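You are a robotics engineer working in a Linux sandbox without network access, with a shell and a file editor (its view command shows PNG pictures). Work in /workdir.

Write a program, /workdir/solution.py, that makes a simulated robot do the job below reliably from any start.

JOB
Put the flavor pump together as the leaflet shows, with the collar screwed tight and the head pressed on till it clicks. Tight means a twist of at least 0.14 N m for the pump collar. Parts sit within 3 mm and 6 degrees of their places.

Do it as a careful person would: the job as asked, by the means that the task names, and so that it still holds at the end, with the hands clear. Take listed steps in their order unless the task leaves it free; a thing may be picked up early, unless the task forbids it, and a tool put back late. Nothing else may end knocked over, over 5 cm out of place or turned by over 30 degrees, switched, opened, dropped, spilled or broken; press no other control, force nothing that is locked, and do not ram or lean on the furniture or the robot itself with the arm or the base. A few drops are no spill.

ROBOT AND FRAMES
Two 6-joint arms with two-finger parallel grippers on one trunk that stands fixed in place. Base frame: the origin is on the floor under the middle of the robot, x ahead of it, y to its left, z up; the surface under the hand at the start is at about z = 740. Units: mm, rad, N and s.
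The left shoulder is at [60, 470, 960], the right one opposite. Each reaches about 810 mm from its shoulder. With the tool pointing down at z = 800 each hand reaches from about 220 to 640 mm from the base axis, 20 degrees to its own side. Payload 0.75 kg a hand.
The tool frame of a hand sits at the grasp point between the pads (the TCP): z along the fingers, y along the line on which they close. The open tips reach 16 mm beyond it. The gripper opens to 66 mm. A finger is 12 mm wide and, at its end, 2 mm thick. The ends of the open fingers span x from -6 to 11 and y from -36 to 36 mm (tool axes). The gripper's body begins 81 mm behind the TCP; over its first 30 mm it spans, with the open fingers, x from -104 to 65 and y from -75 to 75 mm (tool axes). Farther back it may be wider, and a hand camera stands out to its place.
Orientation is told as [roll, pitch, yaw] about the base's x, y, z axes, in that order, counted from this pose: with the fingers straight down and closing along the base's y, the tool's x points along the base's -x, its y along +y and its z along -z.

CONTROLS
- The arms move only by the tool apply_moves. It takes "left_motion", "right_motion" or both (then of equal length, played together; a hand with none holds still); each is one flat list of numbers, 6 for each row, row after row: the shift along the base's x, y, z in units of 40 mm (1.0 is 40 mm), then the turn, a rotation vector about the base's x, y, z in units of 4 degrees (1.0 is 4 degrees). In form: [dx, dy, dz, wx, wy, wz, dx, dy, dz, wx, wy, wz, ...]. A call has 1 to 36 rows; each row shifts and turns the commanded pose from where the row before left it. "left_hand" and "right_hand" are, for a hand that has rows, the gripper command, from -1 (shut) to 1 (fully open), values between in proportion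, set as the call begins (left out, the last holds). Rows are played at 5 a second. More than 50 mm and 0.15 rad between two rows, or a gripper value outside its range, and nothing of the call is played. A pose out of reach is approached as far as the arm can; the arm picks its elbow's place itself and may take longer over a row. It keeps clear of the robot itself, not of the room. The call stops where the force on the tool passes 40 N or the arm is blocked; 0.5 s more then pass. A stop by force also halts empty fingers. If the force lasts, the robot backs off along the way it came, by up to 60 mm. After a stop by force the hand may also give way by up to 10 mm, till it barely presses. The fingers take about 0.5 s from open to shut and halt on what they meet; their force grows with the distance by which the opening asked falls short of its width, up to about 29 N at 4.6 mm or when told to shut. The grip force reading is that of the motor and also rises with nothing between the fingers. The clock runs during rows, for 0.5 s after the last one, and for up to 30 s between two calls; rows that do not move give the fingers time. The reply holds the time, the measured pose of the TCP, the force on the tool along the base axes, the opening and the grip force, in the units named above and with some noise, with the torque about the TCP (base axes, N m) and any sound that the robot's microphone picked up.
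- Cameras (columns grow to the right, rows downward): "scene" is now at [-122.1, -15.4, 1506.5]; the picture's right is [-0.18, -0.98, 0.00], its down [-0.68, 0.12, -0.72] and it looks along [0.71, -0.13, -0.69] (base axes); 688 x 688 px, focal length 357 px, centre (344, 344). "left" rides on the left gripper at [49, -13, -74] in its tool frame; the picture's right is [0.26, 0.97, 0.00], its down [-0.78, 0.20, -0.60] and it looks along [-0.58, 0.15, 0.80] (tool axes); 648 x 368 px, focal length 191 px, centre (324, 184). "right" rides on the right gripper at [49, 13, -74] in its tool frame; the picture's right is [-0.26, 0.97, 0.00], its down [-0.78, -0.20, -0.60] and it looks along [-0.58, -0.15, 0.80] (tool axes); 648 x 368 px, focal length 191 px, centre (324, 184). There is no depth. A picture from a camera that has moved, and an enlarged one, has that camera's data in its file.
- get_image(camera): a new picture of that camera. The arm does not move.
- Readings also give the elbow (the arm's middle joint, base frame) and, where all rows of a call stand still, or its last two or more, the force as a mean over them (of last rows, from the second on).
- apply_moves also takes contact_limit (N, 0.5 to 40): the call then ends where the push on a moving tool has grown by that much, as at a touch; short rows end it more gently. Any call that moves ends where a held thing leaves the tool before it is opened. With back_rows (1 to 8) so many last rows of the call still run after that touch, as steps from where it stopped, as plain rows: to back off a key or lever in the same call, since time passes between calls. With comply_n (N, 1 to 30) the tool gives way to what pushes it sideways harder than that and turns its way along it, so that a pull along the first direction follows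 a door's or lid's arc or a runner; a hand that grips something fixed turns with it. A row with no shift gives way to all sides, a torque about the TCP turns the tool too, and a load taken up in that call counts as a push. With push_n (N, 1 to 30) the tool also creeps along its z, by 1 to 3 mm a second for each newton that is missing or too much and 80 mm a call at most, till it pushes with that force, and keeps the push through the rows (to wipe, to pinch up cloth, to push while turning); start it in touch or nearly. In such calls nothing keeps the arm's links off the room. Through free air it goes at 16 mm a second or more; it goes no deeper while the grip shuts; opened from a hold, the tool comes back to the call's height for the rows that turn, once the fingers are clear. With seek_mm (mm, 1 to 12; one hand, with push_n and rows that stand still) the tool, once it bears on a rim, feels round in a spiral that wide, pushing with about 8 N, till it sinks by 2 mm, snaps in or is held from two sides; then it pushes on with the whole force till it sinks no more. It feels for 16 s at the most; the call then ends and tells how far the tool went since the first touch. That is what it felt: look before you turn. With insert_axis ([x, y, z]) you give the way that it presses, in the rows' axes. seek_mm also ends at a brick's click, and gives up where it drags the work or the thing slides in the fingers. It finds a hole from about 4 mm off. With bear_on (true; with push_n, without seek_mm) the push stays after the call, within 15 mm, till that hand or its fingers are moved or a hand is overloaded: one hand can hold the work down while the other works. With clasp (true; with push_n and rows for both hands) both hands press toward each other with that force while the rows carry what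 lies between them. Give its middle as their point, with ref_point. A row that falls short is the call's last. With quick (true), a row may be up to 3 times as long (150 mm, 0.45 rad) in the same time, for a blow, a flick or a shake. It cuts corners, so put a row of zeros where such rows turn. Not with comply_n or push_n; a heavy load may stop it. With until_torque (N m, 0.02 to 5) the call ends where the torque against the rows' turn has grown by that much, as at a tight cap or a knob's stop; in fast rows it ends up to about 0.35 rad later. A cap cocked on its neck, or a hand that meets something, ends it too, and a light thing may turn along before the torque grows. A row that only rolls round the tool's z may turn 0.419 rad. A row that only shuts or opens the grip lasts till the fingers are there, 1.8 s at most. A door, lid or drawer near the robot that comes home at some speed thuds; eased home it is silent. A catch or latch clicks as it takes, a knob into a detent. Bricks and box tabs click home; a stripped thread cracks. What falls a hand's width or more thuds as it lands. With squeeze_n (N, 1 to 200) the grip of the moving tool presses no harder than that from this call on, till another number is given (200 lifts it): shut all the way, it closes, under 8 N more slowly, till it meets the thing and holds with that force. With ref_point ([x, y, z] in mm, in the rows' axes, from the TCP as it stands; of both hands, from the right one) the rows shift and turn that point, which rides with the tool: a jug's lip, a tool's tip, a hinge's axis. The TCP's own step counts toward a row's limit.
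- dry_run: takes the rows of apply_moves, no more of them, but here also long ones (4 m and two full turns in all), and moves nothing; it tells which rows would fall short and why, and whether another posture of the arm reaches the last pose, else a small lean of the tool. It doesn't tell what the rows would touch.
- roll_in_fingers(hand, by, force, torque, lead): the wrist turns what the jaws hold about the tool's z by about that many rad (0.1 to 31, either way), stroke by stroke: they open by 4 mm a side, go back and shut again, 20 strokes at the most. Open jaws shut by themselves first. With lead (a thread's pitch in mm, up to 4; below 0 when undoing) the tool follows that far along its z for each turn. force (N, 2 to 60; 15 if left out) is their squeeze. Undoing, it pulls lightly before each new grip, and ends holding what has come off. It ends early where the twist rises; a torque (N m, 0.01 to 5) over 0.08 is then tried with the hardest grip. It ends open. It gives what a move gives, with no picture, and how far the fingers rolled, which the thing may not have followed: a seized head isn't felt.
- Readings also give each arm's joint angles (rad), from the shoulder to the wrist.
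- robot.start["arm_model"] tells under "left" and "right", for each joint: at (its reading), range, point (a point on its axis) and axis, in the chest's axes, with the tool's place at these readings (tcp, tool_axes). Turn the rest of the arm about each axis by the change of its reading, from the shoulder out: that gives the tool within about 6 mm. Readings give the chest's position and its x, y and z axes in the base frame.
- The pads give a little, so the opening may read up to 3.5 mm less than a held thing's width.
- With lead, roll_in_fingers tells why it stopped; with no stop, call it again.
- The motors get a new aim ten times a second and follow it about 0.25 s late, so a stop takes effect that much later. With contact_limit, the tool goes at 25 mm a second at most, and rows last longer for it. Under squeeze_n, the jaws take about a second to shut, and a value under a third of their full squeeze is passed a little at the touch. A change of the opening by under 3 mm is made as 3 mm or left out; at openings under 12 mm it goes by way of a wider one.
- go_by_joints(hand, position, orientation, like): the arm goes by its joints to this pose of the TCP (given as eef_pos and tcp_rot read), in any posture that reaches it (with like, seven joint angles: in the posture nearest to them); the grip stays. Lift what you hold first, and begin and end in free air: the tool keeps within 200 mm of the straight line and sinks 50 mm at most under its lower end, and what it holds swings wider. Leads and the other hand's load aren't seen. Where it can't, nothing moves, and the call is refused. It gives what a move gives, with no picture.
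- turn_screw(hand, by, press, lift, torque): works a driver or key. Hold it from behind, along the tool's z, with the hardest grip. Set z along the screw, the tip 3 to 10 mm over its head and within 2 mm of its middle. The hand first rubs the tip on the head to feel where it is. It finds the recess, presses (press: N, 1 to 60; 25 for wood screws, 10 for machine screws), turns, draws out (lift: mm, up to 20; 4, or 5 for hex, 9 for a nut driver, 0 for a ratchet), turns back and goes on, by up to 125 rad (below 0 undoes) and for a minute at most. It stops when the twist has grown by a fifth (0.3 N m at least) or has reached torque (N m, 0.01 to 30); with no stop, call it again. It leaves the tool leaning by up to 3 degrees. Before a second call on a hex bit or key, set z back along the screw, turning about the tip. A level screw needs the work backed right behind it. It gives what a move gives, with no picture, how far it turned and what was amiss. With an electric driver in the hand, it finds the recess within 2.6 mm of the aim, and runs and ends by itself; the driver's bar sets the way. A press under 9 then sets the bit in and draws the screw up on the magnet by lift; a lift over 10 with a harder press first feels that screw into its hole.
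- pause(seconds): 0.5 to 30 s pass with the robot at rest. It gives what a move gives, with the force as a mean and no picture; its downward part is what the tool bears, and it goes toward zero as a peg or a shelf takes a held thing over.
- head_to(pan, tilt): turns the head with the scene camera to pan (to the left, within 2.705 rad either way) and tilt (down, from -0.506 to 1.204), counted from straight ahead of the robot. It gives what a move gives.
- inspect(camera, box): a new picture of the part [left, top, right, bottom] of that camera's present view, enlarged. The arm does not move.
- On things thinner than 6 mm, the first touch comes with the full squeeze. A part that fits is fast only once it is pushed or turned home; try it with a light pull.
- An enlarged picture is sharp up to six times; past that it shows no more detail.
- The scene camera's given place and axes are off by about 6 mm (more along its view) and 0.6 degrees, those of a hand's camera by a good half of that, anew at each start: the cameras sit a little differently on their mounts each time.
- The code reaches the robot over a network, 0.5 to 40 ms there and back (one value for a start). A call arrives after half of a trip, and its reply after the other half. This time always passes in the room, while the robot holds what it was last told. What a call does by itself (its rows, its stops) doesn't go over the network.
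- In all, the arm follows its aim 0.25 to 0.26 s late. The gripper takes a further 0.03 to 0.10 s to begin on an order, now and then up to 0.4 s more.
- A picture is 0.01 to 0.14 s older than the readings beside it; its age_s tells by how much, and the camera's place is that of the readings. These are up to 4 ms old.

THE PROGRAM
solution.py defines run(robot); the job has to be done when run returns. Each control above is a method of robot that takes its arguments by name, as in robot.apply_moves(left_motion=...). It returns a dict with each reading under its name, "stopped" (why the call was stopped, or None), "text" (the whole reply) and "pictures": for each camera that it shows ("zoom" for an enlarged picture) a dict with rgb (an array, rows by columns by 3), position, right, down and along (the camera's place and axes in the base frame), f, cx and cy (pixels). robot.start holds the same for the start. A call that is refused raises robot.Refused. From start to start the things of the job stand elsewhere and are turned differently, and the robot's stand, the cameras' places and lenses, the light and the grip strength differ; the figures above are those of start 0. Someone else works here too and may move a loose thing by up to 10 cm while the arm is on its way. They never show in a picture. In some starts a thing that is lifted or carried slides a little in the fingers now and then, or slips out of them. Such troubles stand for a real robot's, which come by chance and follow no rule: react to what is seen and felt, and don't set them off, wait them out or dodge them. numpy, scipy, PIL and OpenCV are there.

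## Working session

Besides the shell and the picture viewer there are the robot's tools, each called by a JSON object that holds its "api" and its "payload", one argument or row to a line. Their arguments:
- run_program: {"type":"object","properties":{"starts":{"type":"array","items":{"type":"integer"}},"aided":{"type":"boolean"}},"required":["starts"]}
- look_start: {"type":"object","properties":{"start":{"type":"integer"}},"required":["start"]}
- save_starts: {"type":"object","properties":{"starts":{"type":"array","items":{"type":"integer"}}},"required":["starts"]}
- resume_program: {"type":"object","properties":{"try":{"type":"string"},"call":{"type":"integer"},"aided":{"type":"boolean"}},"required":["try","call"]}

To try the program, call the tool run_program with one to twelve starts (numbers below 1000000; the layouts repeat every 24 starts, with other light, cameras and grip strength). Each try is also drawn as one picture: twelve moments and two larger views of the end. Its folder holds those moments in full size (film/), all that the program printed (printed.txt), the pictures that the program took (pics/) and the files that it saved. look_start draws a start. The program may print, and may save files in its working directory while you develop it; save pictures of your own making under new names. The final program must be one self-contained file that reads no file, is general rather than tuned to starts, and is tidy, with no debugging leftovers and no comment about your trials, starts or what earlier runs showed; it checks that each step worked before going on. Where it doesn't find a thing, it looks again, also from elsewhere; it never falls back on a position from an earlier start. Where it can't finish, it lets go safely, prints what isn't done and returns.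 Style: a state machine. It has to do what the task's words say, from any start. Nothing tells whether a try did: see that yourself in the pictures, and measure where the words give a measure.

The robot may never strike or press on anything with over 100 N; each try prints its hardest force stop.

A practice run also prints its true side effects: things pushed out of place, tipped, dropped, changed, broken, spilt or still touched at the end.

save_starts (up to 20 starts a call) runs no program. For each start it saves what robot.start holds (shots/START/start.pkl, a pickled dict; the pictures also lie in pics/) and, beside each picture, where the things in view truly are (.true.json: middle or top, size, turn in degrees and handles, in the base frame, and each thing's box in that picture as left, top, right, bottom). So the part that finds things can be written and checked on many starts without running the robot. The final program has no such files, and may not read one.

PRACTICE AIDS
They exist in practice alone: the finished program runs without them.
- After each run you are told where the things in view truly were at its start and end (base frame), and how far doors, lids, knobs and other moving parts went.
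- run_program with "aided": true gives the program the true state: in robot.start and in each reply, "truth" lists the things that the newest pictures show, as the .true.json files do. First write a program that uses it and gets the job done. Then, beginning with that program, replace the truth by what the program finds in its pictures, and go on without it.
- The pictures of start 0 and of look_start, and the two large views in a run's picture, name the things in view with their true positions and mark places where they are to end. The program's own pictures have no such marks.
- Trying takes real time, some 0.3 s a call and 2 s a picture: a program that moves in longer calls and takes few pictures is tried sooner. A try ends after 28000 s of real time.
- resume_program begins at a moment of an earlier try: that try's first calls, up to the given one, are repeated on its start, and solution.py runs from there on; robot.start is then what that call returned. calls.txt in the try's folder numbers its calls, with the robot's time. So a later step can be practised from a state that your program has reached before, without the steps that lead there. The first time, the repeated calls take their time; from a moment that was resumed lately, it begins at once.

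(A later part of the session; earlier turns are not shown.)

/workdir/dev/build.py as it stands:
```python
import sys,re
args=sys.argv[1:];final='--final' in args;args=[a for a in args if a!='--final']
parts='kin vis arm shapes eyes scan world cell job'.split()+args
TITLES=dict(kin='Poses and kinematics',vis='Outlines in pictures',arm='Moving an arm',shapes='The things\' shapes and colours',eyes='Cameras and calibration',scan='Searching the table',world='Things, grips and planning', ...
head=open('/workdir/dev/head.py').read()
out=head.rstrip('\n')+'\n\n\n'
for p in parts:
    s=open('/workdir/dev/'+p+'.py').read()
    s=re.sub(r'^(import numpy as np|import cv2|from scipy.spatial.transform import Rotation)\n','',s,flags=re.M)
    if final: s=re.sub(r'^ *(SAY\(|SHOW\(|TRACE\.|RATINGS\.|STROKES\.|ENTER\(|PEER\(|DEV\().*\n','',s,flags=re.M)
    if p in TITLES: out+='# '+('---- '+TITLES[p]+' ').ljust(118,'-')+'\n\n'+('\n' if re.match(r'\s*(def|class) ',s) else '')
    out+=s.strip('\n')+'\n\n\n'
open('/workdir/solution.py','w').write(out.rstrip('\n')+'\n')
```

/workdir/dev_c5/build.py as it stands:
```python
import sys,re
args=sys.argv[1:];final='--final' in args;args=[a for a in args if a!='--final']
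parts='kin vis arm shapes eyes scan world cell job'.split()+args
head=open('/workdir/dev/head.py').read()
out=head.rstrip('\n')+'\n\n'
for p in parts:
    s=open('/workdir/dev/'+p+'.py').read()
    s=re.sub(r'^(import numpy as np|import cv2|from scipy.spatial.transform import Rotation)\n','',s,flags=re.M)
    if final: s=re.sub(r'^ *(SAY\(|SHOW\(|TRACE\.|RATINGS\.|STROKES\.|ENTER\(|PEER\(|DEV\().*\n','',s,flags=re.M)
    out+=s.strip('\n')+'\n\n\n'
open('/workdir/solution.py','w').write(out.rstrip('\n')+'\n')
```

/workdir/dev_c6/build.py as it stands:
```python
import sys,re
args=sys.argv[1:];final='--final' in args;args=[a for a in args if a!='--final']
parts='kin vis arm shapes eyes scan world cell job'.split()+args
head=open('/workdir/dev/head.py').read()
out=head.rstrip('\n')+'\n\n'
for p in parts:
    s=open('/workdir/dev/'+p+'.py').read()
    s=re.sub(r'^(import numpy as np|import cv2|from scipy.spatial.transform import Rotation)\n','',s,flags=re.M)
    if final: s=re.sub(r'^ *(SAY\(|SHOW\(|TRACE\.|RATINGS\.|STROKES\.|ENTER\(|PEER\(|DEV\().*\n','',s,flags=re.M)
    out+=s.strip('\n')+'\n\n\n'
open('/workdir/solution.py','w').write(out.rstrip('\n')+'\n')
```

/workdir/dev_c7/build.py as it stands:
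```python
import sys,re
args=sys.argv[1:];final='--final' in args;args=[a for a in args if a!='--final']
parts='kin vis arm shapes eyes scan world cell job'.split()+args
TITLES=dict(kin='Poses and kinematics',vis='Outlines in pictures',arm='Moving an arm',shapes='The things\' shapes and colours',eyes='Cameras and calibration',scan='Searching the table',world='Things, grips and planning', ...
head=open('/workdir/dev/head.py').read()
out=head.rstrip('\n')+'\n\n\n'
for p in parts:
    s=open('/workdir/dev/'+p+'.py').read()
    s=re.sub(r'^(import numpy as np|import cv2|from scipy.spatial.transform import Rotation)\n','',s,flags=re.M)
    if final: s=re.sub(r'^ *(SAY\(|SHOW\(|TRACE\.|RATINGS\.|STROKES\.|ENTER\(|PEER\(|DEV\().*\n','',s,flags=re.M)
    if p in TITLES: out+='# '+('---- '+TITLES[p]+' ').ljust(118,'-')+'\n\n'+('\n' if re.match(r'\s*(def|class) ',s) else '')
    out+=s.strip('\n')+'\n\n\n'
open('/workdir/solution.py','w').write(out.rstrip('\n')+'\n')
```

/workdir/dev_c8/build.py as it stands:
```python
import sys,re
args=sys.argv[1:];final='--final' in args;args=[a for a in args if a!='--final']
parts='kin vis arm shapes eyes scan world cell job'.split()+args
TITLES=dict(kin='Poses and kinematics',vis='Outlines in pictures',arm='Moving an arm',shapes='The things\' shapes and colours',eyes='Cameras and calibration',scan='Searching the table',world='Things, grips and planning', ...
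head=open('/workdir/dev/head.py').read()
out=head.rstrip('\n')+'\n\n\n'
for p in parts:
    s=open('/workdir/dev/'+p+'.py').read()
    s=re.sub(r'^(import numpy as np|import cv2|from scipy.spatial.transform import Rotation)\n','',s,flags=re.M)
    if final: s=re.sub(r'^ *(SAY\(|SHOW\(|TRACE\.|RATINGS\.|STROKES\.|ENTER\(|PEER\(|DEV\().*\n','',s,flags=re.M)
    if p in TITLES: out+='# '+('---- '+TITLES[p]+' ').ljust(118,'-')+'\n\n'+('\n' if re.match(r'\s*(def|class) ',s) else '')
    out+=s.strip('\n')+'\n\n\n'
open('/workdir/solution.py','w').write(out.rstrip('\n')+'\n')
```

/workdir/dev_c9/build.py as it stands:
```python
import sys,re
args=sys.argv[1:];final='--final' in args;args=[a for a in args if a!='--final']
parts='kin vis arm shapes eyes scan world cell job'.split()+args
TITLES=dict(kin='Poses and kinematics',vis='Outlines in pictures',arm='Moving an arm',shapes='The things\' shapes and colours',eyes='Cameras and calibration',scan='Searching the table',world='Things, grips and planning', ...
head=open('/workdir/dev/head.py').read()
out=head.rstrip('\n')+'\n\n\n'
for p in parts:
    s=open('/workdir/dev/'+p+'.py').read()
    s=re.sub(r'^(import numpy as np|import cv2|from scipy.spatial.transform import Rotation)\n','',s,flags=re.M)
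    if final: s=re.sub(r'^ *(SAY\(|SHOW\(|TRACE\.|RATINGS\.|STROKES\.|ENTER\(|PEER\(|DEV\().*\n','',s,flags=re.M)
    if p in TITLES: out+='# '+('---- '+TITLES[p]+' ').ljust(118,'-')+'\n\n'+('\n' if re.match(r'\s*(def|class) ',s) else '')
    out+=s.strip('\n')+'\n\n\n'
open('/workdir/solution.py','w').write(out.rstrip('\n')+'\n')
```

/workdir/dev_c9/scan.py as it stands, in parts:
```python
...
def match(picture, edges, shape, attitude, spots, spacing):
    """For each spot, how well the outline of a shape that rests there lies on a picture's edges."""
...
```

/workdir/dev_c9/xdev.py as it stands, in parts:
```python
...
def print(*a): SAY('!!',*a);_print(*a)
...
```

```bash
cd /workdir/dev; cat world.py
```

```text
def lattice(corners, step):
    """Points through the hull of some corners, about step apart."""
    corners = np.array(corners, float)
    t = np.linspace(0, 1, 40)[:, None, None, None]
    points = (corners[:, None] * t + corners[None] * (1 - t)).reshape(-1, 3)
    return np.vstack([corners, points[np.unique(np.round(points / step), axis=0, return_index=True)[1]]])


def box(xs, ys, zs):
    return np.array(list(product(xs, ys, zs)), float)


HAND_BOXES = [box((30, 68), (-32, 32), (-62, -105)), box((-35, 35), (-75, 75), (-81, -111)),
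              box((-104, 38), (-40, 40), (-105, -200))]
HAND_POINTS = np.vstack([lattice(b, 22) for b in HAND_BOXES])
FINGER_POINTS = np.vstack([lattice(Fingers.HULLS[0], 7), lattice(Fingers.HULLS[1], 14)])
HAND = Shape([Loft([(10, -81), (10, 17)], core=(18, 52)), Loft([(20, -230), (20, -62)], core=(66, 55), at=(-18, 0, 0))])
SPARE_TURN = np.array([0.12, 0.04, 0.12, 0.12, 0.12, 0.12])
DETOURS = ((0, 0), (40, 0), (0, 40), (40, 40), (90, 30), (30, 90), (90, 90), (160, 60), (60, 160), (170, 170),
           (260, 260))


def heading_to(arm, point):
    way = point - arm.kin.shoulder
    return np.arctan2(way[1], way[0])


def hand_points(gap):
    return np.vstack([*Fingers(gap).spread(FINGER_POINTS), HAND_POINTS])


def at_rest(shape, axes):
    """The pose in which a shape that is turned like axes touches the ground, with its middle over the origin."""
    return pose([*-(axes @ shape.middle)[:2], -(shape.skin @ axes[2]).min()], axes)


def stands(place):
    return bool(place[2, 2] > 0.97)


class Thing:
    """A thing of the job. Its pose is in the room or, while it is held, in its holder's tool frame; None if unknown.

    symmetry: the turn after which it is the same again, 0 if it is round. likeness: the least share of its
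    outline that shows in a picture. base: the thing that it sits on, None for the table. home: where it last
    rested before it was lost. seen: the tones of the scene's views while it was there.
    """

    def __init__(self, name, shape, tint, grips=(), symmetry=0.0, likeness=0.5, reversible=False):
        self.name, self.shape, self.tint, self.grips = name, shape, tint, grips
        self.symmetry, self.likeness, self.reversible = symmetry, likeness, reversible
        self.pose = self.base = self.holder = self.grip = self.home = None
        self.pivot, self.seen = np.eye(4), []

    def place(self):
        return self.pose if self.holder is None else self.holder.tool() @ self.pose

    def skin(self):
        return apply(self.place(), self.shape.skin)

    def middle(self):
        return apply(self.place(), self.shape.middle)

    def lose(self):
        """Forgets where a part is. The stand and the block keep their poses, which their riders go by."""
        if self.grips and self.pose is not None:
            self.home = self.home if self.holder else self.pose
            self.pose = self.base = self.holder = None

    def period(self, place):
        """The turn about the plumb line after which it is the same again, at a pose."""
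        return self.symmetry if abs(place[2, 2]) > 0.99 else 2 * np.pi

    def attitudes(self, rest, step):
        """The pose rest in all its turns about the plumb line."""
        return [spun(yaw) @ rest for yaw in np.arange(0, max(self.period(rest) - 1e-6, 1e-6), step)]

    def tumbles(self):
        """Poses on the ground in all attitudes, about 15 degrees apart. A reversible thing has its top up or near."""
        step = np.pi / 12
        turns = [about(2, heading) @ about(1, lean) @ about(2, roll)
                 for lean in np.arange(1 if self.shape is BALL else 13) * step
                 for heading in np.linspace(0, 2 * np.pi, max(round(24 * np.sin(lean)), 1), endpoint=False)
                 for roll in np.arange(0, max(self.symmetry - 1e-6, 1e-6), step)]
        return [at_rest(self.shape, axes) for axes in turns if not self.reversible or axes[:, 2] @ [-0.2, 0, 1] > -0.01]


class Grip:
    """The fingers close on width at height on a part's axis, which crosses the pads at depth along them.

    A low grip is taken with the fingertips on the surface that the part rests on. steepest: the hand's greatest
    lean there, in degrees. use: whether the grip serves a part that stands, one that has fallen over, or one that is
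    to be tipped upright. risk: what it costs to lift a part with it that doesn't stand. grace: how much nearer to
    things the fingertips may come than the rest of the hand.
    """

    def __init__(self, height, width, depth, low=False, squeeze=200, steepest=70, use=("standing", "fallen"), risk=0):
        self.height, self.width, self.point = height, width, np.array([2.0, 0, depth])
        self.low, self.squeeze, self.steepest, self.use, self.risk = low, squeeze, steepest, use, risk
        self.opening, self.grace = min(width + 14, 66), 12 if low else 7 if "standing" in use else 2

    def tool(self, spin, tilt):
        return pose(UP * self.height, tool_axes(spin, tilt)) @ pose(-self.point)


def clearance(points, obstacles, floor=TABLE):
    """Each point's distance from the table, the leaflet behind the work, the robot's trunk and the obstacles."""
    x, _, z = points.T
    room = np.minimum.reduce([z - floor, 720 + 0.25 * (z - TABLE) - x, np.maximum(x - 172, z - 842), x - 70])
    for shape, place in obstacles:
        near = np.linalg.norm(points - apply(place, shape.middle), axis=1) < shape.radius + 40
        if near.any():
            room[near] = np.minimum(room[near], shape.distance(apply(inv(place), points[near])))
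    return np.minimum(room, 40)


def buried(points, obstacles):
    """Whether some of the points lie well inside the table or the obstacles."""
    return (points[:, 2].min() < TABLE - 6
            or any(shape.holds(apply(inv(place), points), 5).any() for shape, place in obstacles))


def strain(arm, q):
    """How badly a posture suits fine work; infinite where the arm can't take it."""
    kin = arm.kin
    lowest, highest = kin.limits[:, 0] + SPARE_TURN, kin.limits[:, 1] - SPARE_TURN
    if q is None or q[2] < 0.62 or q[4] < 0.25 or (q < lowest).any() or (q > highest).any():
        return np.inf
    stretch = (1 / np.sin(min(q[2] - kin.crook, np.pi / 2)) - 1) / 0.25
    bend = max(0.55 - q[4], 0) / 0.15
    return stretch ** 2 + bend ** 2 + (q[3] / 1.3) ** 4 + (q[5] / 2.0) ** 4


def route(arm, goal, points, obstacles, margin=18.0):
    """Joint postures to goal that keep the hand's points clear: straight if it can be, else over the top."""
    start = arm.joints()

    def room(q):
        return clearance(apply(arm.tool(q), points), obstacles).min()

    def raised(q, height):
        up = arm.solve(shifted(arm.tool(q), UP * min(height, 60)))
        up, left = (q, height) if up is None or up[2] < 0.6 or up[4] < 0.22 else (up, max(height - 60, 0))
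        return [up, up - [0, left / 600, 0, 0, 0, 0]]

    def spaced(corners):
        for a, b in zip(corners, corners[1:]):
            count = int(np.abs(b - a).max() / 0.04) + 1
            yield from (a + (b - a) * (k + 1) / count for k in range(count))

    ends = [(arm.tool(q)[:3, 3], room(q)) for q in (start, goal)]
    best, most = None, -np.inf
    for first, last in DETOURS:
        path = list(spaced([start, *raised(start, first), *raised(goal, last)[::-1], goal]))
        spare = np.inf
        for q in path:
            place = arm.tool(q)[:3, 3]
            need = min(margin, *(have - 2 + 0.25 * np.hypot(*(place - end)[:2]) for end, have in ends))
            spare = min(spare, room(q) - need)
            if spare < min(most, 0):
                break
        if spare >= 0:
            return path
        if spare > most:
            best, most = path, spare
    return best if most > -margin / 2 else None


SPINS = np.radians(np.arange(-180, 180, 10))
TILTS = np.radians(np.arange(-175, 181, 5))
HOLD_AXES = np.array([[tool_axes(spin, tilt) for spin in SPINS] for tilt in TILTS])
FORWARD = (TILTS > np.radians(7)) & (TILTS < np.radians(72))
TIPS_UPRIGHT, TIPS_ON_SIDE = np.radians([-25, 25]), np.radians([-102, 102])
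RELAY = 5
RAKE = Grip(0, 0, 16, use=())
SIGHT_LINE = np.linspace(RIGHT_MOUNT[:3, 3] * [1, 0, 1], [12, 0, -12], 9)


def lean_of(tool):
    return np.degrees(np.arccos(np.clip(-tool[2, 2], -1, 1)))


def hold_cost(arm, grip, tool, obstacles, rise=50):
    """How badly it suits an arm to come down to the pose tool with its fingers a little open."""
    cost = strain(arm, arm.solve(tool)) if lean_of(tool) < 80 else np.inf
    if cost < 30:
        cost = max(cost, strain(arm, arm.solve(shifted(tool, UP * rise))))
    if cost < 30:
        points = hand_points(grip.opening)
        grace = grip.grace * np.clip((points[:, 2] + 30) / 40, 0, 1)
        room = min((clearance(apply(shifted(tool, UP * up), points), obstacles) + grace).min() for up in (0, 20, 40))
        if room > 5:
            line = apply(tool, SIGHT_LINE)
            sight = clearance(np.vstack([line, line + UP * 20]), obstacles, floor=0).min()
            return cost + (max(16 - room, 0) / 4) ** 2 + (np.clip(12 - sight, 0, 12) / 4) ** 2
    return np.inf


def hold_costs(arm, part, place, grip, obstacles, tilts, steepest, rise):
    """The cost of holding a part at place, by tilt and spin of the hand in the part's frame."""
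    costs, ups = np.full((len(TILTS), len(SPINS)), np.inf), place[2, :3] @ HOLD_AXES
    leans = np.degrees(np.arccos(np.clip(-ups[..., 2], -1, 1)))
    for i, j in np.argwhere(tilts[:, None] & (leans < steepest + 1) & (np.abs(ups[..., 1]) < 0.15)):
        local = grip.tool(SPINS[j], TILTS[i])
        cost = hold_cost(arm, grip, place @ local, obstacles, rise)
        if np.isfinite(cost) and part.shape.distance(apply(local, hand_points(grip.opening))).min() > 1.5:
            costs[i, j] = cost + 1.6 * (leans[i, j] / steepest) ** 2
    return costs


def spots_for(part, attitudes, obstacles):
    """Free poses on the table, near both arms, for a part in any of the attitudes and its turns about the plumb."""
    spots = []
    for rest in (at_rest(part.shape, axes) for axes in attitudes):
        step, xs, pitch = (np.pi / 2, (340, 400, 460), 60) if stands(rest) else (np.pi / 6, (330, 400), 120)
        ys = range(-120 - pitch, 121 + pitch, pitch)
        spots += [shifted(turned, [x, y, TABLE]) for turned, x, y in product(part.attitudes(rest, step), xs, ys)]
    return [spot for spot in spots if clearance(apply(spot, part.shape.skin), obstacles, floor=0).min() > 20]


def free_spots(part, obstacles, fallen):
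    """Poses in which a part can be stood or, if fallen is set, also laid."""
    axes = part.place()[:3, :3]
    laid = about(1, np.pi / 2) @ about(2, np.arctan2(axes[2, 1], -axes[2, 0]))
    return spots_for(part, [np.eye(3)] * (part.shape is not BARREL) + [laid] * fallen, obstacles)


class Plan:
    """One way to carry a part to goal: the tool's pose in the part's frame as it takes it and as it leaves it."""

    def __init__(self, cost, part, arm, grip, take, leave, goal):
        self.cost, self.part, self.arm, self.grip = cost, part, arm, grip
        self.take, self.leave, self.goal = take, leave, goal


class Planner:
    """Finds a way to carry a part to a goal, by way of spots on the table where one grip won't do.

    A hold is an arm, a grip, a tilt and a spin. Holds that are the same to the part are of one kind.
    failed: the arm and the tool's pose of each take that didn't come off.
    """

    def __init__(self, arms, part, obstacles, failed):
        self.arms, self.part, self.obstacles, self.failed = arms, part, obstacles, failed
        self.fallen = not stands(part.pose)
        self.use = "fallen" if self.fallen else "standing"
        arm, grip, tilt, spin = np.indices((len(arms), len(part.grips), len(TILTS), len(SPINS)))
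        keys = arm, grip, tilt * (part.shape is not BALL), spin % max(round(part.symmetry / (SPINS[1] - SPINS[0])), 1)
        self.kinds = np.ravel_multi_index(keys, [key.max() + 1 for key in keys])

    def holds(self, place, rise=50, last=False):
        """The cost of each hold at place. The last place, and all places of a part that stands, take a forward tilt."""
        tilts = FORWARD | (self.fallen and not last)
        costs = np.full(self.kinds.shape, np.inf)
        for (a, arm), (g, grip) in product(enumerate(self.arms), enumerate(self.part.grips)):
            if self.use in grip.use or stands(place) and self.fallen:
                steepest = 70 if last else grip.steepest
                costs[a, g] = hold_costs(arm, self.part, place, grip, self.obstacles, tilts, steepest, rise)
                costs[a, g] += g / 2 + grip.risk * (not stands(place))
        return costs

    def takes(self):
        """The cost of each hold where the part is, raised for those like the failed ones."""
        costs = self.holds(self.part.pose)
        for (a, g, i, j), (arm, tool) in product(np.argwhere(np.isfinite(costs)), self.failed):
            hold = self.part.pose @ self.part.grips[g].tool(SPINS[j], TILTS[i])
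            if arm is self.arms[a] and alike(tool, hold, 25, 0.22):
                costs[a, g, i, j] += 6
        return costs

    def by_kind(self, costs):
        least = np.full(self.kinds.max() + 1, np.inf)
        np.minimum.at(least, self.kinds, costs)
        return least

    def leg(self, takes, leaves, goal):
        total = self.by_kind(takes) + self.by_kind(leaves)
        take, leave = (np.unravel_index(np.where(self.kinds == total.argmin(), costs, np.inf).argmin(), costs.shape)
                       for costs in (takes, leaves))
        grip = self.part.grips[take[1]]
        tools = [grip.tool(SPINS[spin], TILTS[tilt]) for _, _, tilt, spin in (take, leave)]
        return Plan(total.min(), self.part, self.arms[take[0]], grip, *tools, goal)

    def best_of(self, spots):
        """The way to the spot that suits best; None if there is none."""
        takes = self.takes()
        plans = [self.leg(takes, self.holds(spot), spot) for spot in spots if np.isfinite(takes).any()]
        return min((plan for plan in plans if np.isfinite(plan.cost)), key=lambda plan: plan.cost, default=None)

    def away_from(self, point):
        spots = free_spots(self.part, self.obstacles, self.fallen)
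        return self.best_of([spot for spot in spots if np.linalg.norm((spot[:3, 3] - point)[:2]) > 130])

    def righting(self):
        """The way to let a fallen part go so tilted that it tips upright or, from upside down, onto its side.

        Where the hands can't do that, the way to a spot where they have more room for it.
        """
        part, self.use = self.part, "tipping"
        tipped = [about(1, lean) for lean in (TIPS_UPRIGHT if part.pose[2, 2] > -0.6 else TIPS_ON_SIDE)]
        return (self.best_of(spots_for(part, tipped, self.obstacles))
                or self.best_of(spots_for(part, [part.pose[:3, :3]], self.obstacles)))

    def first_leg(self, goal, rise):
        """The way to goal or, where that is awkward, to a spot from which it goes on better; None if there is none."""
        takes, leaves = self.takes(), self.holds(goal, rise, last=True)
        best = self.leg(takes, leaves, goal)
        spots = free_spots(self.part, self.obstacles, self.fallen) if best.cost > 14 else []
        if spots:
            holds = [self.holds(spot) for spot in spots]
            kinds = np.array([self.by_kind(costs) for costs in holds])
            legs = np.array([(kinds + row).min(1) for row in kinds])
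            onward = (kinds + self.by_kind(leaves)).min(1)
            for _ in range(2):
                onward = np.minimum(onward, np.maximum(legs, onward).min(1) + RELAY)
            totals = np.maximum((kinds + self.by_kind(takes)).min(1), onward) + RELAY + 0.01 * onward
            if totals.min() < best.cost:
                best = self.leg(takes, holds[totals.argmin()], spots[totals.argmin()])
        return best if np.isfinite(best.cost) else None


def plan_swing(arms, part, grip, obstacles):
    """The arm, the tilt and the range of spins with which a part is best turned where it sits."""
    options = []
    for arm in arms:
        costs = hold_costs(arm, part, part.pose, grip, obstacles, FORWARD, 70, 10)
        for t, first, count in product(np.flatnonzero(FORWARD), range(len(SPINS)), (3, 4, 5, 6)):
            worst = costs[t].take(range(first, first + count + 1), mode="wrap").max()
            options.append((worst + TILTS[t] + 20 / count, arm, TILTS[t], SPINS[first] + np.radians([10 * count, 0])))
    cost, *swing = min(options, key=lambda option: option[0])
    SAY("  swing", swing[0].side, cost, np.degrees(swing[1]), np.degrees(swing[2]))
    if not np.isfinite(cost):
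        raise Setback(f"no hand can turn the {part.name}")
    return swing


def plan_rake(arms, part, obstacles):
    """The arm, the tool's first pose and the stroke that rake a part to where the hands get at it more easily."""
    skin, middle, itself = part.skin(), part.middle(), [(part.shape, part.pose)]
    tip = np.append(middle[:2], skin[:, 2].min() + np.clip(np.ptp(skin[:, 2]) / 2 - 2, 7, 25))
    fingers, options = np.vstack(Fingers(RAKE.opening).spread(FINGER_POINTS)), []

    def room(shift):
        return min(clearance(skin + shift, obstacles, floor=0).min(), 30)

    def hardship(shift):
        reach = min(np.hypot(*(middle + shift - arm.kin.shoulder)[:2]) for arm in arms)
        return (max(reach - 500, 0) + max(320 - (middle + shift)[0], 0)) / 3 - room(shift)

    def behind(tool, way):
        starts = [shifted(tool, -back * way) for back in range(12, 150, 6)]
        return next((t for t in starts if clearance(apply(t, fingers), itself, floor=0).min() > 7), starts[-1])

    for heading, length in product(SPINS[::2], (45, 80)):
        way = about(2, heading)[:, 0]
        gain = hardship(0) - hardship(length * way)
        if gain < 6 or min(room(far * way) for far in range(8, length, 8)) < min(room(0) - 1, 4):
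            continue
        for arm, swing, tilt, roll in product(arms, (-0.5, 0, 0.5), np.arange(0.2, 1.1, 0.15), (0, -1.5, 1.5)):
            axes = tool_axes(heading_to(arm, tip) + swing, tilt) @ about(2, roll)
            start = behind(pose(tip, axes) @ pose(-RAKE.point), way)
            cost = hold_cost(arm, RAKE, start, obstacles + itself)
            for far in range(20, length + 30, 20) if np.isfinite(cost) else ():
                cost = max(cost, hold_cost(arm, RAKE, shifted(start, far * way), obstacles))
            options.append((cost + 2 * tilt - gain / 2, arm, start, (length + 22) * way))
    cost, *rake = min(options, key=itemgetter(0), default=[np.inf])
    SAY("  rake", cost, *([rake[0].side, lean_of(rake[1]), rake[1][:3, 3], rake[2]] if rake else []))
    if not np.isfinite(cost):
        raise Setback(f"no hand can get at the {part.name}")
    return rake
```

```bash
cd /workdir/dev; python3 build.py xdev; cat > t_shares.py <<'E'
import glob,re,sys,numpy as np,collections
D=collections.defaultdict(list)
for f in sorted(sum([glob.glob(f'/workdir/runs/{r}_start*/say.txt') for r in sys.argv[1:]],[])):
    st=None;k=0
    for l in open(f):
        m=re.match(r'([A-Z_]+) (.*) call',l)
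        if m: st,part,k=m.group(1),m.group(2),0;continue
        m=re.match(r' +\d+ (\w+) \[([^\]]*)\]',l)
        if m and st in('INSERT','CHECK'):
            s=np.array(m.group(2).split(),float)
            if len(s) in(2,4):
                s=s.reshape(-1,2)
                if st=='INSERT':
                    D[st,part,'wide' if k==0 else 'narrow','part'].append((np.nan_to_num(s[:,0]).max(),f))
                    D[st,part,'wide' if k==0 else 'narrow','target'].append((np.nan_to_num(s[:,1]).max(),f))
                else:
                    D[st,part,'mean','part'].append((np.nanmean(s[:,0]),f));D[st,part,'max','part'].append((np.nanmax(s[:,0]),f));D[st,part,'max','stand'].append((np.nan_to_num(s[:,1]).max(),f))
            k+=1
for k in D:
    v=np.sort([x for x,_ in D[k]]);print(*k,len(v),np.round(v[:5],2),'med %.2f'%np.median(v))
E
python3 t_shares.py 032 033 036 040 2>/dev/null
```

```text
INSERT jar wide part 38 [0.5  0.51 0.51 0.52 0.52] med 0.61
INSERT jar wide target 38 [0.52 0.53 0.55 0.56 0.56] med 0.65
INSERT jar narrow part 38 [0.52 0.53 0.55 0.56 0.57] med 0.61
INSERT jar narrow target 38 [0.56 0.57 0.58 0.59 0.6 ] med 0.66
CHECK jar mean part 42 [0.09 0.1  0.15 0.15 0.34] med 0.42
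CHECK jar max part 42 [0.1  0.11 0.15 0.16 0.37] med 0.45
CHECK jar max stand 42 [0.7  0.7  0.71 0.71 0.71] med 0.75
INSERT barrel wide part 27 [0.54 0.55 0.58 0.58 0.58] med 0.61
INSERT barrel wide target 27 [0.33 0.36 0.4  0.4  0.42] med 0.46
INSERT barrel narrow part 27 [0.53 0.53 0.54 0.54 0.54] med 0.57
INSERT barrel narrow target 27 [0.43 0.43 0.44 0.44 0.44] med 0.48
CHECK barrel mean part 27 [0.44 0.46 0.47 0.48 0.48] med 0.51
CHECK barrel max part 27 [0.45 0.47 0.49 0.5  0.5 ] med 0.53
CHECK barrel max stand 27 [0.71 0.71 0.74 0.75 0.75] med 0.79
INSERT ball wide part 26 [0.26 0.34 0.36 0.44 0.49] med 0.63
INSERT ball wide target 26 [0.56 0.59 0.63 0.65 0.65] med 0.68
INSERT ball narrow part 26 [0.29 0.33 0.37 0.37 0.49] med 0.64
INSERT ball narrow target 26 [0.58 0.59 0.63 0.64 0.65] med 0.68
INSERT spring wide part 27 [0.35 0.4  0.43 0.43 0.43] med 0.49
INSERT spring wide target 27 [0.58 0.61 0.62 0.62 0.62] med 0.68
INSERT spring narrow part 27 [0.21 0.3  0.36 0.36 0.37] med 0.41
INSERT spring narrow target 27 [0.53 0.54 0.58 0.6  0.6 ] med 0.65
INSERT plunger wide part 27 [0.6  0.61 0.61 0.63 0.67] med 0.70
INSERT plunger wide target 27 [0.56 0.61 0.62 0.62 0.62] med 0.66
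INSERT plunger narrow part 29 [0.6  0.63 0.63 0.63 0.64] med 0.70
INSERT plunger narrow target 29 [0.55 0.55 0.6  0.61 0.62] med 0.66
CHECK plunger mean part 27 [0.51 0.52 0.52 0.52 0.54] med 0.57
CHECK plunger max part 27 [0.51 0.52 0.55 0.55 0.55] med 0.62
CHECK plunger max stand 27 [0.69 0.7  0.72 0.72 0.72] med 0.74
INSERT collar wide part 28 [0.78 0.79 0.8  0.8  0.8 ] med 0.85
INSERT collar wide target 28 [0.61 0.65 0.66 0.67 0.67] med 0.69
INSERT collar narrow part 48 [0.73 0.74 0.76 0.76 0.76] med 0.81
INSERT collar narrow target 48 [0.62 0.63 0.63 0.64 0.65] med 0.72
CHECK collar mean part 52 [0.16 0.17 0.17 0.18 0.74] med 0.77
CHECK collar max part 52 [0.19 0.23 0.24 0.25 0.75] med 0.80
CHECK collar max stand 52 [0.69 0.7  0.7  0.71 0.71] med 0.74
INSERT dose ring wide part 24 [0.74 0.74 0.77 0.77 0.78] med 0.84
INSERT dose ring wide target 24 [0.57 0.63 0.66 0.68 0.68] med 0.71
INSERT dose ring narrow part 24 [0.74 0.75 0.77 0.79 0.79] med 0.83
INSERT dose ring narrow target 24 [0.64 0.66 0.68 0.69 0.69] med 0.74
CHECK dose ring mean part 24 [0.57 0.58 0.6  0.61 0.62] med 0.64
CHECK dose ring max part 24 [0.59 0.61 0.63 0.63 0.63] med 0.66
CHECK dose ring max stand 24 [0.69 0.69 0.69 0.7  0.71] med 0.74
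INSERT cup wide part 23 [0.63 0.71 0.71 0.72 0.72] med 0.74
INSERT cup wide target 23 [0.54 0.57 0.58 0.58 0.59] med 0.62
INSERT cup narrow part 23 [0.63 0.68 0.69 0.69 0.7 ] med 0.74
INSERT cup narrow target 23 [0.56 0.57 0.6  0.63 0.64] med 0.67
CHECK cup mean part 23 [0.62 0.62 0.64 0.66 0.66] med 0.70
CHECK cup max part 23 [0.65 0.65 0.66 0.68 0.68] med 0.71
CHECK cup max stand 23 [0.54 0.57 0.6  0.6  0.6 ] med 0.62
INSERT head wide part 22 [0.67 0.74 0.75 0.76 0.76] med 0.81
INSERT head wide target 22 [0.62 0.62 0.64 0.65 0.66] med 0.71
INSERT head narrow part 22 [0.71 0.71 0.73 0.73 0.74] med 0.76
INSERT head narrow target 22 [0.62 0.66 0.68 0.69 0.69] med 0.73
CHECK head mean part 22 [0.67 0.68 0.68 0.7  0.7 ] med 0.72
CHECK head max part 22 [0.68 0.7  0.7  0.7  0.71] med 0.73
CHECK head max stand 22 [0.61 0.66 0.67 0.68 0.68] med 0.69
```

{"api": "run_program", "payload": {
  "starts": [273,251,297,267,268,269,270,271,272,274],
  "aided": true
}}

```text
start 273: the program ran to its end; ended at 1720 s after 1128 calls; force stops 0; side effects: none; picture: runs/045_start273/film.png
truly, at the start (base frame, mm): pump stand middle [569.0, -60.0, 755.0], turned -82.0 degrees; square pump jar middle [477.0, 62.0, 792.0], turned -99.0 degrees; pump barrel middle [563.0, -200.0, 801.0], turned -81.0 degrees; return spring middle [570.0, -249.0, 781.0], turned -81.0 degrees; pump plunger middle [577.0, -294.0, 800.0], turned -81.0 degrees; dose ring middle [468.0, -157.0, 747.0], turned -127.0 degrees; dosing cup middle [381.0, 34.0, 766.0], turned -68.0 degrees; pump collar middle [573.0, 93.0, 757.0], turned -125.0 degrees; pump head middle [491.0, -357.0, 754.0], turned 5.0 degrees; drying block middle [573.0, -269.0, 757.0], turned -81.0 degrees
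truly, at the end (base frame, mm): pump stand middle [569.0, -60.0, 755.0], turned -82.0 degrees; square pump jar middle [611.0, -54.0, 800.0], turned -84.0 degrees; pump barrel middle [611.0, -54.0, 814.0], turned -28.0 degrees; pump plunger middle [610.0, -54.0, 886.0], turned -3.0 degrees; dose ring middle [610.0, -54.0, 880.0], turned -61.0 degrees; dosing cup middle [535.0, -64.0, 786.0], turned -69.0 degrees; pump collar middle [611.0, -54.0, 856.0], turned -58.0 degrees; pump head middle [577.0, -58.0, 923.0], turned -82.0 degrees; hub cap middle [468.0, 445.0, 748.0], turned -90.0 degrees; wing nut middle [463.0, 515.0, 750.0], turned -20.0 degrees; crank grip middle [543.0, 460.0, 760.0], turned -90.0 degrees; wing nut middle [463.0, 590.0, 750.0], turned -70.0 degrees; drying block middle [575.0, -270.0, 757.0], turned -80.0 degrees; churn crank middle [545.0, 562.0, 754.0], turned -85.0 degrees; churn bridge middle [628.0, 515.0, 746.0], turned -93.0 degrees
Setback: the stand isn't where it should be
The pump is put together.

start 251: the program ran to its end; ended at 1589 s after 1046 calls; force stops 0; side effects: none; picture: runs/045_start251/film.png
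truly, at the start (base frame, mm): pump stand middle [563.0, -48.0, 755.0], turned -66.0 degrees; square pump jar middle [669.0, 111.0, 792.0], turned -50.0 degrees; pump barrel middle [568.0, -197.0, 801.0], turned -59.0 degrees; return spring middle [594.0, -240.0, 781.0], turned -59.0 degrees; pump plunger middle [617.0, -279.0, 800.0], turned -59.0 degrees; dose ring middle [397.0, -82.0, 747.0], turned -123.0 degrees; dosing cup middle [482.0, 180.0, 766.0], turned -68.0 degrees; pump collar middle [661.0, 208.0, 757.0], turned -76.0 degrees; pump head middle [424.0, -331.0, 754.0], turned -15.0 degrees; drying block middle [604.0, -257.0, 757.0], turned -59.0 degrees; hub cap middle [468.0, 445.0, 748.0], turned -90.0 degrees
truly, at the end (base frame, mm): pump stand middle [563.0, -49.0, 755.0], turned -66.0 degrees; square pump jar middle [602.0, -32.0, 800.0], turned -68.0 degrees; pump barrel middle [602.0, -32.0, 814.0], turned -121.0 degrees; pump plunger middle [601.0, -32.0, 886.0], turned -102.0 degrees; dose ring middle [601.0, -32.0, 880.0], turned 148.0 degrees; dosing cup middle [532.0, -63.0, 786.0], turned -146.0 degrees; pump collar middle [602.0, -32.0, 856.0], turned -123.0 degrees; pump head middle [570.0, -45.0, 922.0], turned -67.0 degrees; hub cap middle [468.0, 445.0, 748.0], turned -90.0 degrees; wing nut middle [463.0, 515.0, 750.0], turned -20.0 degrees; crank grip middle [543.0, 460.0, 760.0], turned -90.0 degrees; wing nut middle [463.0, 590.0, 750.0], turned -70.0 degrees; churn crank middle [545.0, 562.0, 754.0], turned -85.0 degrees; drying block middle [605.0, -260.0, 757.0], turned -59.0 degrees; churn bridge middle [628.0, 515.0, 746.0], turned -93.0 degrees
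The pump is put together.

start 297: the program ran to its end; ended at 1702 s after 1124 calls; force stops 0; side effects: none; picture: runs/045_start297/film.png
truly, at the start (base frame, mm): pump stand middle [569.0, -60.0, 755.0], turned -82.0 degrees; square pump jar middle [477.0, 62.0, 792.0], turned -99.0 degrees; pump barrel middle [563.0, -200.0, 801.0], turned -81.0 degrees; return spring middle [570.0, -249.0, 781.0], turned -81.0 degrees; pump plunger middle [577.0, -294.0, 800.0], turned -81.0 degrees; dose ring middle [468.0, -157.0, 747.0], turned -127.0 degrees; dosing cup middle [381.0, 34.0, 766.0], turned -68.0 degrees; pump collar middle [573.0, 93.0, 757.0], turned -125.0 degrees; pump head middle [491.0, -357.0, 754.0], turned 5.0 degrees; drying block middle [573.0, -269.0, 757.0], turned -81.0 degrees; hub cap middle [468.0, 445.0, 748.0], turned -90.0 degrees
truly, at the end (base frame, mm): pump stand middle [569.0, -60.0, 755.0], turned -82.0 degrees; square pump jar middle [611.0, -54.0, 800.0], turned -84.0 degrees; pump barrel middle [611.0, -54.0, 814.0], turned -29.0 degrees; pump plunger middle [610.0, -54.0, 886.0], turned -16.0 degrees; dose ring middle [611.0, -54.0, 880.0], turned -63.0 degrees; dosing cup middle [535.0, -65.0, 786.0], turned -68.0 degrees; pump collar middle [611.0, -54.0, 856.0], turned -58.0 degrees; pump head middle [577.0, -58.0, 922.0], turned -83.0 degrees; hub cap middle [468.0, 445.0, 748.0], turned -90.0 degrees; wing nut middle [463.0, 515.0, 750.0], turned -20.0 degrees; crank grip middle [543.0, 460.0, 760.0], turned -90.0 degrees; wing nut middle [463.0, 590.0, 750.0], turned -70.0 degrees; drying block middle [572.0, -270.0, 757.0], turned -81.0 degrees; churn crank middle [545.0, 562.0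, 754.0], turned -85.0 degrees; churn bridge middle [628.0, 515.0, 746.0], turned -93.0 degrees
Setback: the head doesn't go in
The pump is put together.

start 267: the program ran to its end; ended at 1441 s after 973 calls; force stops 0; side effects: none; picture: runs/045_start267/film.png
truly, at the start (base frame, mm): pump stand middle [530.0, -44.0, 755.0], turned -124.0 degrees; square pump jar middle [638.0, 116.0, 792.0], turned -91.0 degrees; pump barrel middle [617.0, -198.0, 801.0], turned -103.0 degrees; valve ball middle [586.0, -334.0, 776.0], turned -103.0 degrees; return spring middle [606.0, -247.0, 781.0], turned -103.0 degrees; pump plunger middle [596.0, -291.0, 800.0], turned -103.0 degrees; dose ring middle [493.0, -231.0, 747.0], turned -59.0 degrees; dosing cup middle [469.0, 156.0, 766.0], turned -65.0 degrees; pump collar middle [562.0, 195.0, 757.0], turned -80.0 degrees; pump head middle [365.0, -222.0, 754.0], turned -17.0 degrees; drying block middle [601.0, -266.0, 757.0], turned -103.0 degrees; flavor pump leaflet middle [798.0, -130.0, 873.0], turned -93.0 degrees
truly, at the end (base frame, mm): pump stand middle [530.0, -44.0, 755.0], turned -124.0 degrees; square pump jar middle [565.0, -67.0, 800.0], turned -126.0 degrees; pump barrel middle [565.0, -67.0, 814.0], turned -122.0 degrees; valve ball middle [565.0, -68.0, 803.0], turned 177.0 degrees; return spring middle [565.0, -68.0, 830.0], turned -29.0 degrees; pump plunger middle [565.0, -67.0, 886.0], turned -136.0 degrees; dose ring middle [565.0, -67.0, 880.0], turned -113.0 degrees; dosing cup middle [501.0, -24.0, 786.0], turned -29.0 degrees; pump collar middle [565.0, -67.0, 856.0], turned 163.0 degrees; pump head middle [538.0, -48.0, 922.0], turned -124.0 degrees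; hub cap middle [468.0, 445.0, 748.0], turned -90.0 degrees; wing nut middle [463.0, 515.0, 750.0], turned -20.0 degrees; crank grip middle [543.0, 460.0, 760.0], turned -90.0 degrees; wing nut middle [463.0, 590.0, 750.0], turned -70.0 degrees; churn crank middle [545.0, 562.0, 754.0], turned -85.0 degrees; drying block middle [600.0, -267.0, 757.0], turned -101.0 degrees
The pump is put together.

start 268: the program ran to its end; ended at 1420 s after 941 calls; force stops 0; side effects: none; picture: runs/045_start268/film.png
truly, at the start (base frame, mm): pump stand middle [505.0, -16.0, 755.0], turned -60.0 degrees; square pump jar middle [624.0, 133.0, 792.0], turned -64.0 degrees; pump barrel middle [618.0, -237.0, 801.0], turned -109.0 degrees; return spring middle [602.0, -284.0, 781.0], turned -109.0 degrees; pump plunger middle [587.0, -326.0, 800.0], turned -109.0 degrees; dose ring middle [565.0, -156.0, 747.0], turned -115.0 degrees; dosing cup middle [434.0, 163.0, 766.0], turned -111.0 degrees; pump collar middle [495.0, 251.0, 757.0], turned -74.0 degrees; pump head middle [352.0, -268.0, 754.0], turned -5.0 degrees; drying block middle [595.0, -303.0, 757.0], turned -109.0 degrees; hub cap middle [468.0, 445.0, 748.0], turned -90.0 degrees; crank grip middle [543.0, 460.0, 760.0], turned -90.0 degrees; wing nut middle [463.0, 515.0, 750.0], turned -20.0 degrees
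truly, at the end (base frame, mm): pump stand middle [505.0, -16.0, 755.0], turned -60.0 degrees; square pump jar middle [541.0, 5.0, 800.0], turned -62.0 degrees; pump barrel middle [541.0, 6.0, 814.0], turned -116.0 degrees; pump plunger middle [541.0, 6.0, 886.0], turned -145.0 degrees; dose ring middle [541.0, 6.0, 880.0], turned -74.0 degrees; dosing cup middle [475.0, -33.0, 786.0], turned -172.0 degrees; pump collar middle [541.0, 5.0, 856.0], turned -36.0 degrees; pump head middle [512.0, -11.0, 923.0], turned -60.0 degrees; hub cap middle [468.0, 445.0, 748.0], turned -90.0 degrees; wing nut middle [463.0, 515.0, 750.0], turned -20.0 degrees; crank grip middle [543.0, 460.0, 760.0], turned -90.0 degrees; wing nut middle [463.0, 590.0, 750.0], turned -70.0 degrees; drying block middle [596.0, -303.0, 757.0], turned -109.0 degrees; churn crank middle [545.0, 562.0, 754.0], turned -85.0 degrees; churn bridge middle [628.0, 515.0, 746.0], turned -93.0 degrees
The pump is put together.

start 269: the program ran to its end; ended at 1440 s after 985 calls; force stops 0; side effects: none; picture: runs/045_start269/film.png
truly, at the start (base frame, mm): pump stand middle [522.0, -63.0, 755.0], turned -65.0 degrees; square pump jar middle [561.0, 102.0, 792.0], turned -85.0 degrees; pump barrel middle [601.0, -198.0, 801.0], turned -106.0 degrees; return spring middle [587.0, -246.0, 781.0], turned -106.0 degrees; pump plunger middle [574.0, -289.0, 800.0], turned -106.0 degrees; dose ring middle [463.0, -180.0, 747.0], turned -127.0 degrees; dosing cup middle [476.0, 189.0, 766.0], turned -64.0 degrees; pump collar middle [508.0, 266.0, 757.0], turned -116.0 degrees; pump head middle [455.0, -277.0, 754.0], turned -33.0 degrees; drying block middle [581.0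, -265.0, 757.0], turned -106.0 degrees
truly, at the end (base frame, mm): pump stand middle [523.0, -63.0, 755.0], turned -65.0 degrees; square pump jar middle [561.0, -46.0, 800.0], turned -66.0 degrees; pump barrel middle [560.0, -46.0, 814.0], turned -127.0 degrees; valve ball middle [561.0, -46.0, 803.0], turned -101.0 degrees; return spring middle [561.0, -45.0, 830.0], turned -35.0 degrees; pump plunger middle [560.0, -46.0, 886.0], turned -45.0 degrees; dose ring middle [560.0, -46.0, 880.0], turned -71.0 degrees; dosing cup middle [491.0, -78.0, 786.0], turned -141.0 degrees; pump collar middle [561.0, -46.0, 856.0], turned -105.0 degrees; pump head middle [530.0, -60.0, 923.0], turned -65.0 degrees; hub cap middle [468.0, 445.0, 748.0], turned -90.0 degrees; wing nut middle [463.0, 515.0, 750.0], turned -20.0 degrees; crank grip middle [543.0, 460.0, 760.0], turned -90.0 degrees; wing nut middle [463.0, 590.0, 750.0], turned -70.0 degrees; drying block middle [580.0, -265.0, 757.0], turned -107.0 degrees; churn crank middle [545.0, 562.0, 754.0], turned -85.0 degrees
The pump is put together.

start 270: the program ran to its end; ended at 1371 s after 950 calls; force stops 0; side effects: none; picture: runs/045_start270/film.png
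truly, at the start (base frame, mm): pump stand middle [502.0, -62.0, 755.0], turned -75.0 degrees; square pump jar middle [580.0, 80.0, 792.0], turned -77.0 degrees; pump barrel middle [572.0, -224.0, 801.0], turned -94.0 degrees; return spring middle [568.0, -274.0, 781.0], turned -94.0 degrees; pump plunger middle [565.0, -319.0, 800.0], turned -94.0 degrees; dose ring middle [402.0, -190.0, 747.0], turned -87.0 degrees; dosing cup middle [360.0, 42.0, 766.0], turned -77.0 degrees; pump collar middle [542.0, 237.0, 757.0], turned -124.0 degrees; pump head middle [429.0, -300.0, 754.0], turned -29.0 degrees; drying block middle [567.0, -294.0, 757.0], turned -94.0 degrees
truly, at the end (base frame, mm): pump stand middle [502.0, -62.0, 755.0], turned -75.0 degrees; square pump jar middle [543.0, -51.0, 800.0], turned -76.0 degrees; pump barrel middle [542.0, -51.0, 814.0], turned -98.0 degrees; return spring middle [542.0, -50.0, 830.0], turned -27.0 degrees; pump plunger middle [542.0, -51.0, 886.0], turned -97.0 degrees; dose ring middle [543.0, -50.0, 880.0], turned 9.0 degrees; dosing cup middle [469.0, -71.0, 786.0], turned -98.0 degrees; pump collar middle [543.0, -51.0, 856.0], turned 140.0 degrees; pump head middle [511.0, -59.0, 922.0], turned -74.0 degrees; hub cap middle [468.0, 445.0, 748.0], turned -90.0 degrees; wing nut middle [463.0, 515.0, 750.0], turned -20.0 degrees; crank grip middle [543.0, 460.0, 760.0], turned -90.0 degrees; drying block middle [567.0, -294.0, 757.0], turned -94.0 degrees; wing nut middle [463.0, 590.0, 750.0], turned -70.0 degrees; churn crank middle [545.0, 562.0, 754.0], turned -85.0 degrees; churn bridge middle [628.0, 515.0, 746.0], turned -93.0 degrees
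The pump is put together.

start 271: the program ran to its end; ended at 1342 s after 909 calls; force stops 0; side effects: none; picture: runs/045_start271/film.png
truly, at the start (base frame, mm): pump stand middle [496.0, -33.0, 755.0], turned -96.0 degrees; square pump jar middle [563.0, 93.0, 792.0], turned -94.0 degrees; pump barrel middle [566.0, -229.0, 801.0], turned -71.0 degrees; return spring middle [582.0, -276.0, 781.0], turned -71.0 degrees; pump plunger middle [597.0, -319.0, 800.0], turned -71.0 degrees; dose ring middle [458.0, -163.0, 747.0], turned -130.0 degrees; dosing cup middle [386.0, 80.0, 766.0], turned -83.0 degrees; pump collar middle [474.0, 91.0, 757.0], turned -90.0 degrees; pump head middle [365.0, -308.0, 754.0], turned -22.0 degrees; drying block middle [589.0, -295.0, 757.0], turned -71.0 degrees
truly, at the end (base frame, mm): pump stand middle [496.0, -33.0, 755.0], turned -96.0 degrees; square pump jar middle [538.0, -37.0, 800.0], turned -96.0 degrees; pump barrel middle [538.0, -37.0, 814.0], turned -120.0 degrees; pump plunger middle [538.0, -37.0, 886.0], turned -71.0 degrees; dose ring middle [538.0, -37.0, 881.0], turned 162.0 degrees; dosing cup middle [462.0, -29.0, 786.0], turned -129.0 degrees; pump collar middle [538.0, -37.0, 856.0], turned -39.0 degrees; pump head middle [505.0, -33.0, 924.0], turned -96.0 degrees; hub cap middle [468.0, 445.0, 748.0], turned -90.0 degrees; wing nut middle [463.0, 515.0, 750.0], turned -20.0 degrees; crank grip middle [543.0, 460.0, 760.0], turned -90.0 degrees; wing nut middle [463.0, 590.0, 750.0], turned -70.0 degrees; drying block middle [588.0, -296.0, 757.0], turned -71.0 degrees; churn crank middle [545.0, 562.0, 754.0], turned -85.0 degrees; churn bridge middle [628.0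, 515.0, 746.0], turned -93.0 degrees
The pump is put together.

start 272: the program ran to its end; ended at 1419 s after 949 calls; force stops 0; side effects: none; picture: runs/045_start272/film.png
truly, at the start (base frame, mm): pump stand middle [516.0, -20.0, 755.0], turned -119.0 degrees; square pump jar middle [643.0, 123.0, 792.0], turned -62.0 degrees; pump barrel middle [570.0, -224.0, 801.0], turned -68.0 degrees; return spring middle [589.0, -270.0, 781.0], turned -68.0 degrees; pump plunger middle [606.0, -312.0, 800.0], turned -68.0 degrees; dose ring middle [374.0, -107.0, 747.0], turned -90.0 degrees; dosing cup middle [518.0, 143.0, 766.0], turned -108.0 degrees; pump collar middle [547.0, 243.0, 757.0], turned -75.0 degrees; pump head middle [371.0, -303.0, 754.0], turned 10.0 degrees; drying block middle [596.0, -289.0, 757.0], turned -68.0 degrees; hub cap middle [468.0, 445.0, 748.0], turned -90.0 degrees
truly, at the end (base frame, mm): pump stand middle [516.0, -20.0, 755.0], turned -120.0 degrees; square pump jar middle [552.0, -41.0, 800.0], turned -121.0 degrees; pump barrel middle [552.0, -41.0, 814.0], turned -11.0 degrees; pump plunger middle [551.0, -40.0, 886.0], turned -2.0 degrees; dose ring middle [552.0, -40.0, 880.0], turned -25.0 degrees; dosing cup middle [486.0, -3.0, 786.0], turned -87.0 degrees; pump collar middle [552.0, -41.0, 856.0], turned -27.0 degrees; pump head middle [522.0, -23.0, 923.0], turned -120.0 degrees; hub cap middle [468.0, 445.0, 748.0], turned -90.0 degrees; wing nut middle [463.0, 515.0, 750.0], turned -20.0 degrees; crank grip middle [543.0, 460.0, 760.0], turned -90.0 degrees; wing nut middle [463.0, 590.0, 750.0], turned -70.0 degrees; drying block middle [595.0, -290.0, 757.0], turned -67.0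 degrees; churn crank middle [545.0, 562.0, 754.0], turned -85.0 degrees; churn bridge middle [628.0, 515.0, 746.0], turned -93.0 degrees; churn tub middle [513.0, 750.0, 828.0], turned -90.0 degrees
The pump is put together.

start 274: the program ran to its end; ended at 1358 s after 942 calls; force stops 0; side effects: none; picture: runs/045_start274/film.png
truly, at the start (base frame, mm): pump stand middle [477.0, -46.0, 755.0], turned -91.0 degrees; square pump jar middle [641.0, 66.0, 792.0], turned -74.0 degrees; pump barrel middle [673.0, -198.0, 801.0], turned -118.0 degrees; return spring middle [649.0, -242.0, 781.0], turned -118.0 degrees; pump plunger middle [629.0, -282.0, 800.0], turned -118.0 degrees; dose ring middle [523.0, -166.0, 747.0], turned -71.0 degrees; dosing cup middle [445.0, 143.0, 766.0], turned -93.0 degrees; pump collar middle [503.0, 236.0, 757.0], turned -114.0 degrees; pump head middle [358.0, -240.0, 754.0], turned -40.0 degrees; drying block middle [640.0, -260.0, 757.0], turned -118.0 degrees
truly, at the end (base frame, mm): pump stand middle [477.0, -46.0, 755.0], turned -91.0 degrees; square pump jar middle [520.0, -47.0, 800.0], turned -91.0 degrees; pump barrel middle [520.0, -47.0, 814.0], turned -91.0 degrees; pump plunger middle [519.0, -47.0, 886.0], turned -72.0 degrees; dose ring middle [519.0, -47.0, 880.0], turned -113.0 degrees; dosing cup middle [443.0, -46.0, 786.0], turned -149.0 degrees; pump collar middle [520.0, -47.0, 856.0], turned -75.0 degrees; pump head middle [484.0, -47.0, 921.0], turned -91.0 degrees; hub cap middle [468.0, 445.0, 748.0], turned -90.0 degrees; wing nut middle [463.0, 515.0, 750.0], turned -20.0 degrees; crank grip middle [543.0, 460.0, 760.0], turned -90.0 degrees; wing nut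 middle [463.0, 590.0, 750.0], turned -70.0 degrees; churn crank middle [545.0, 562.0, 754.0], turned -85.0 degrees; churn bridge middle [628.0, 515.0, 746.0], turned -93.0 degrees; drying block middle [640.0, -260.0, 757.0], turned -118.0 degrees
The pump is put together.
```

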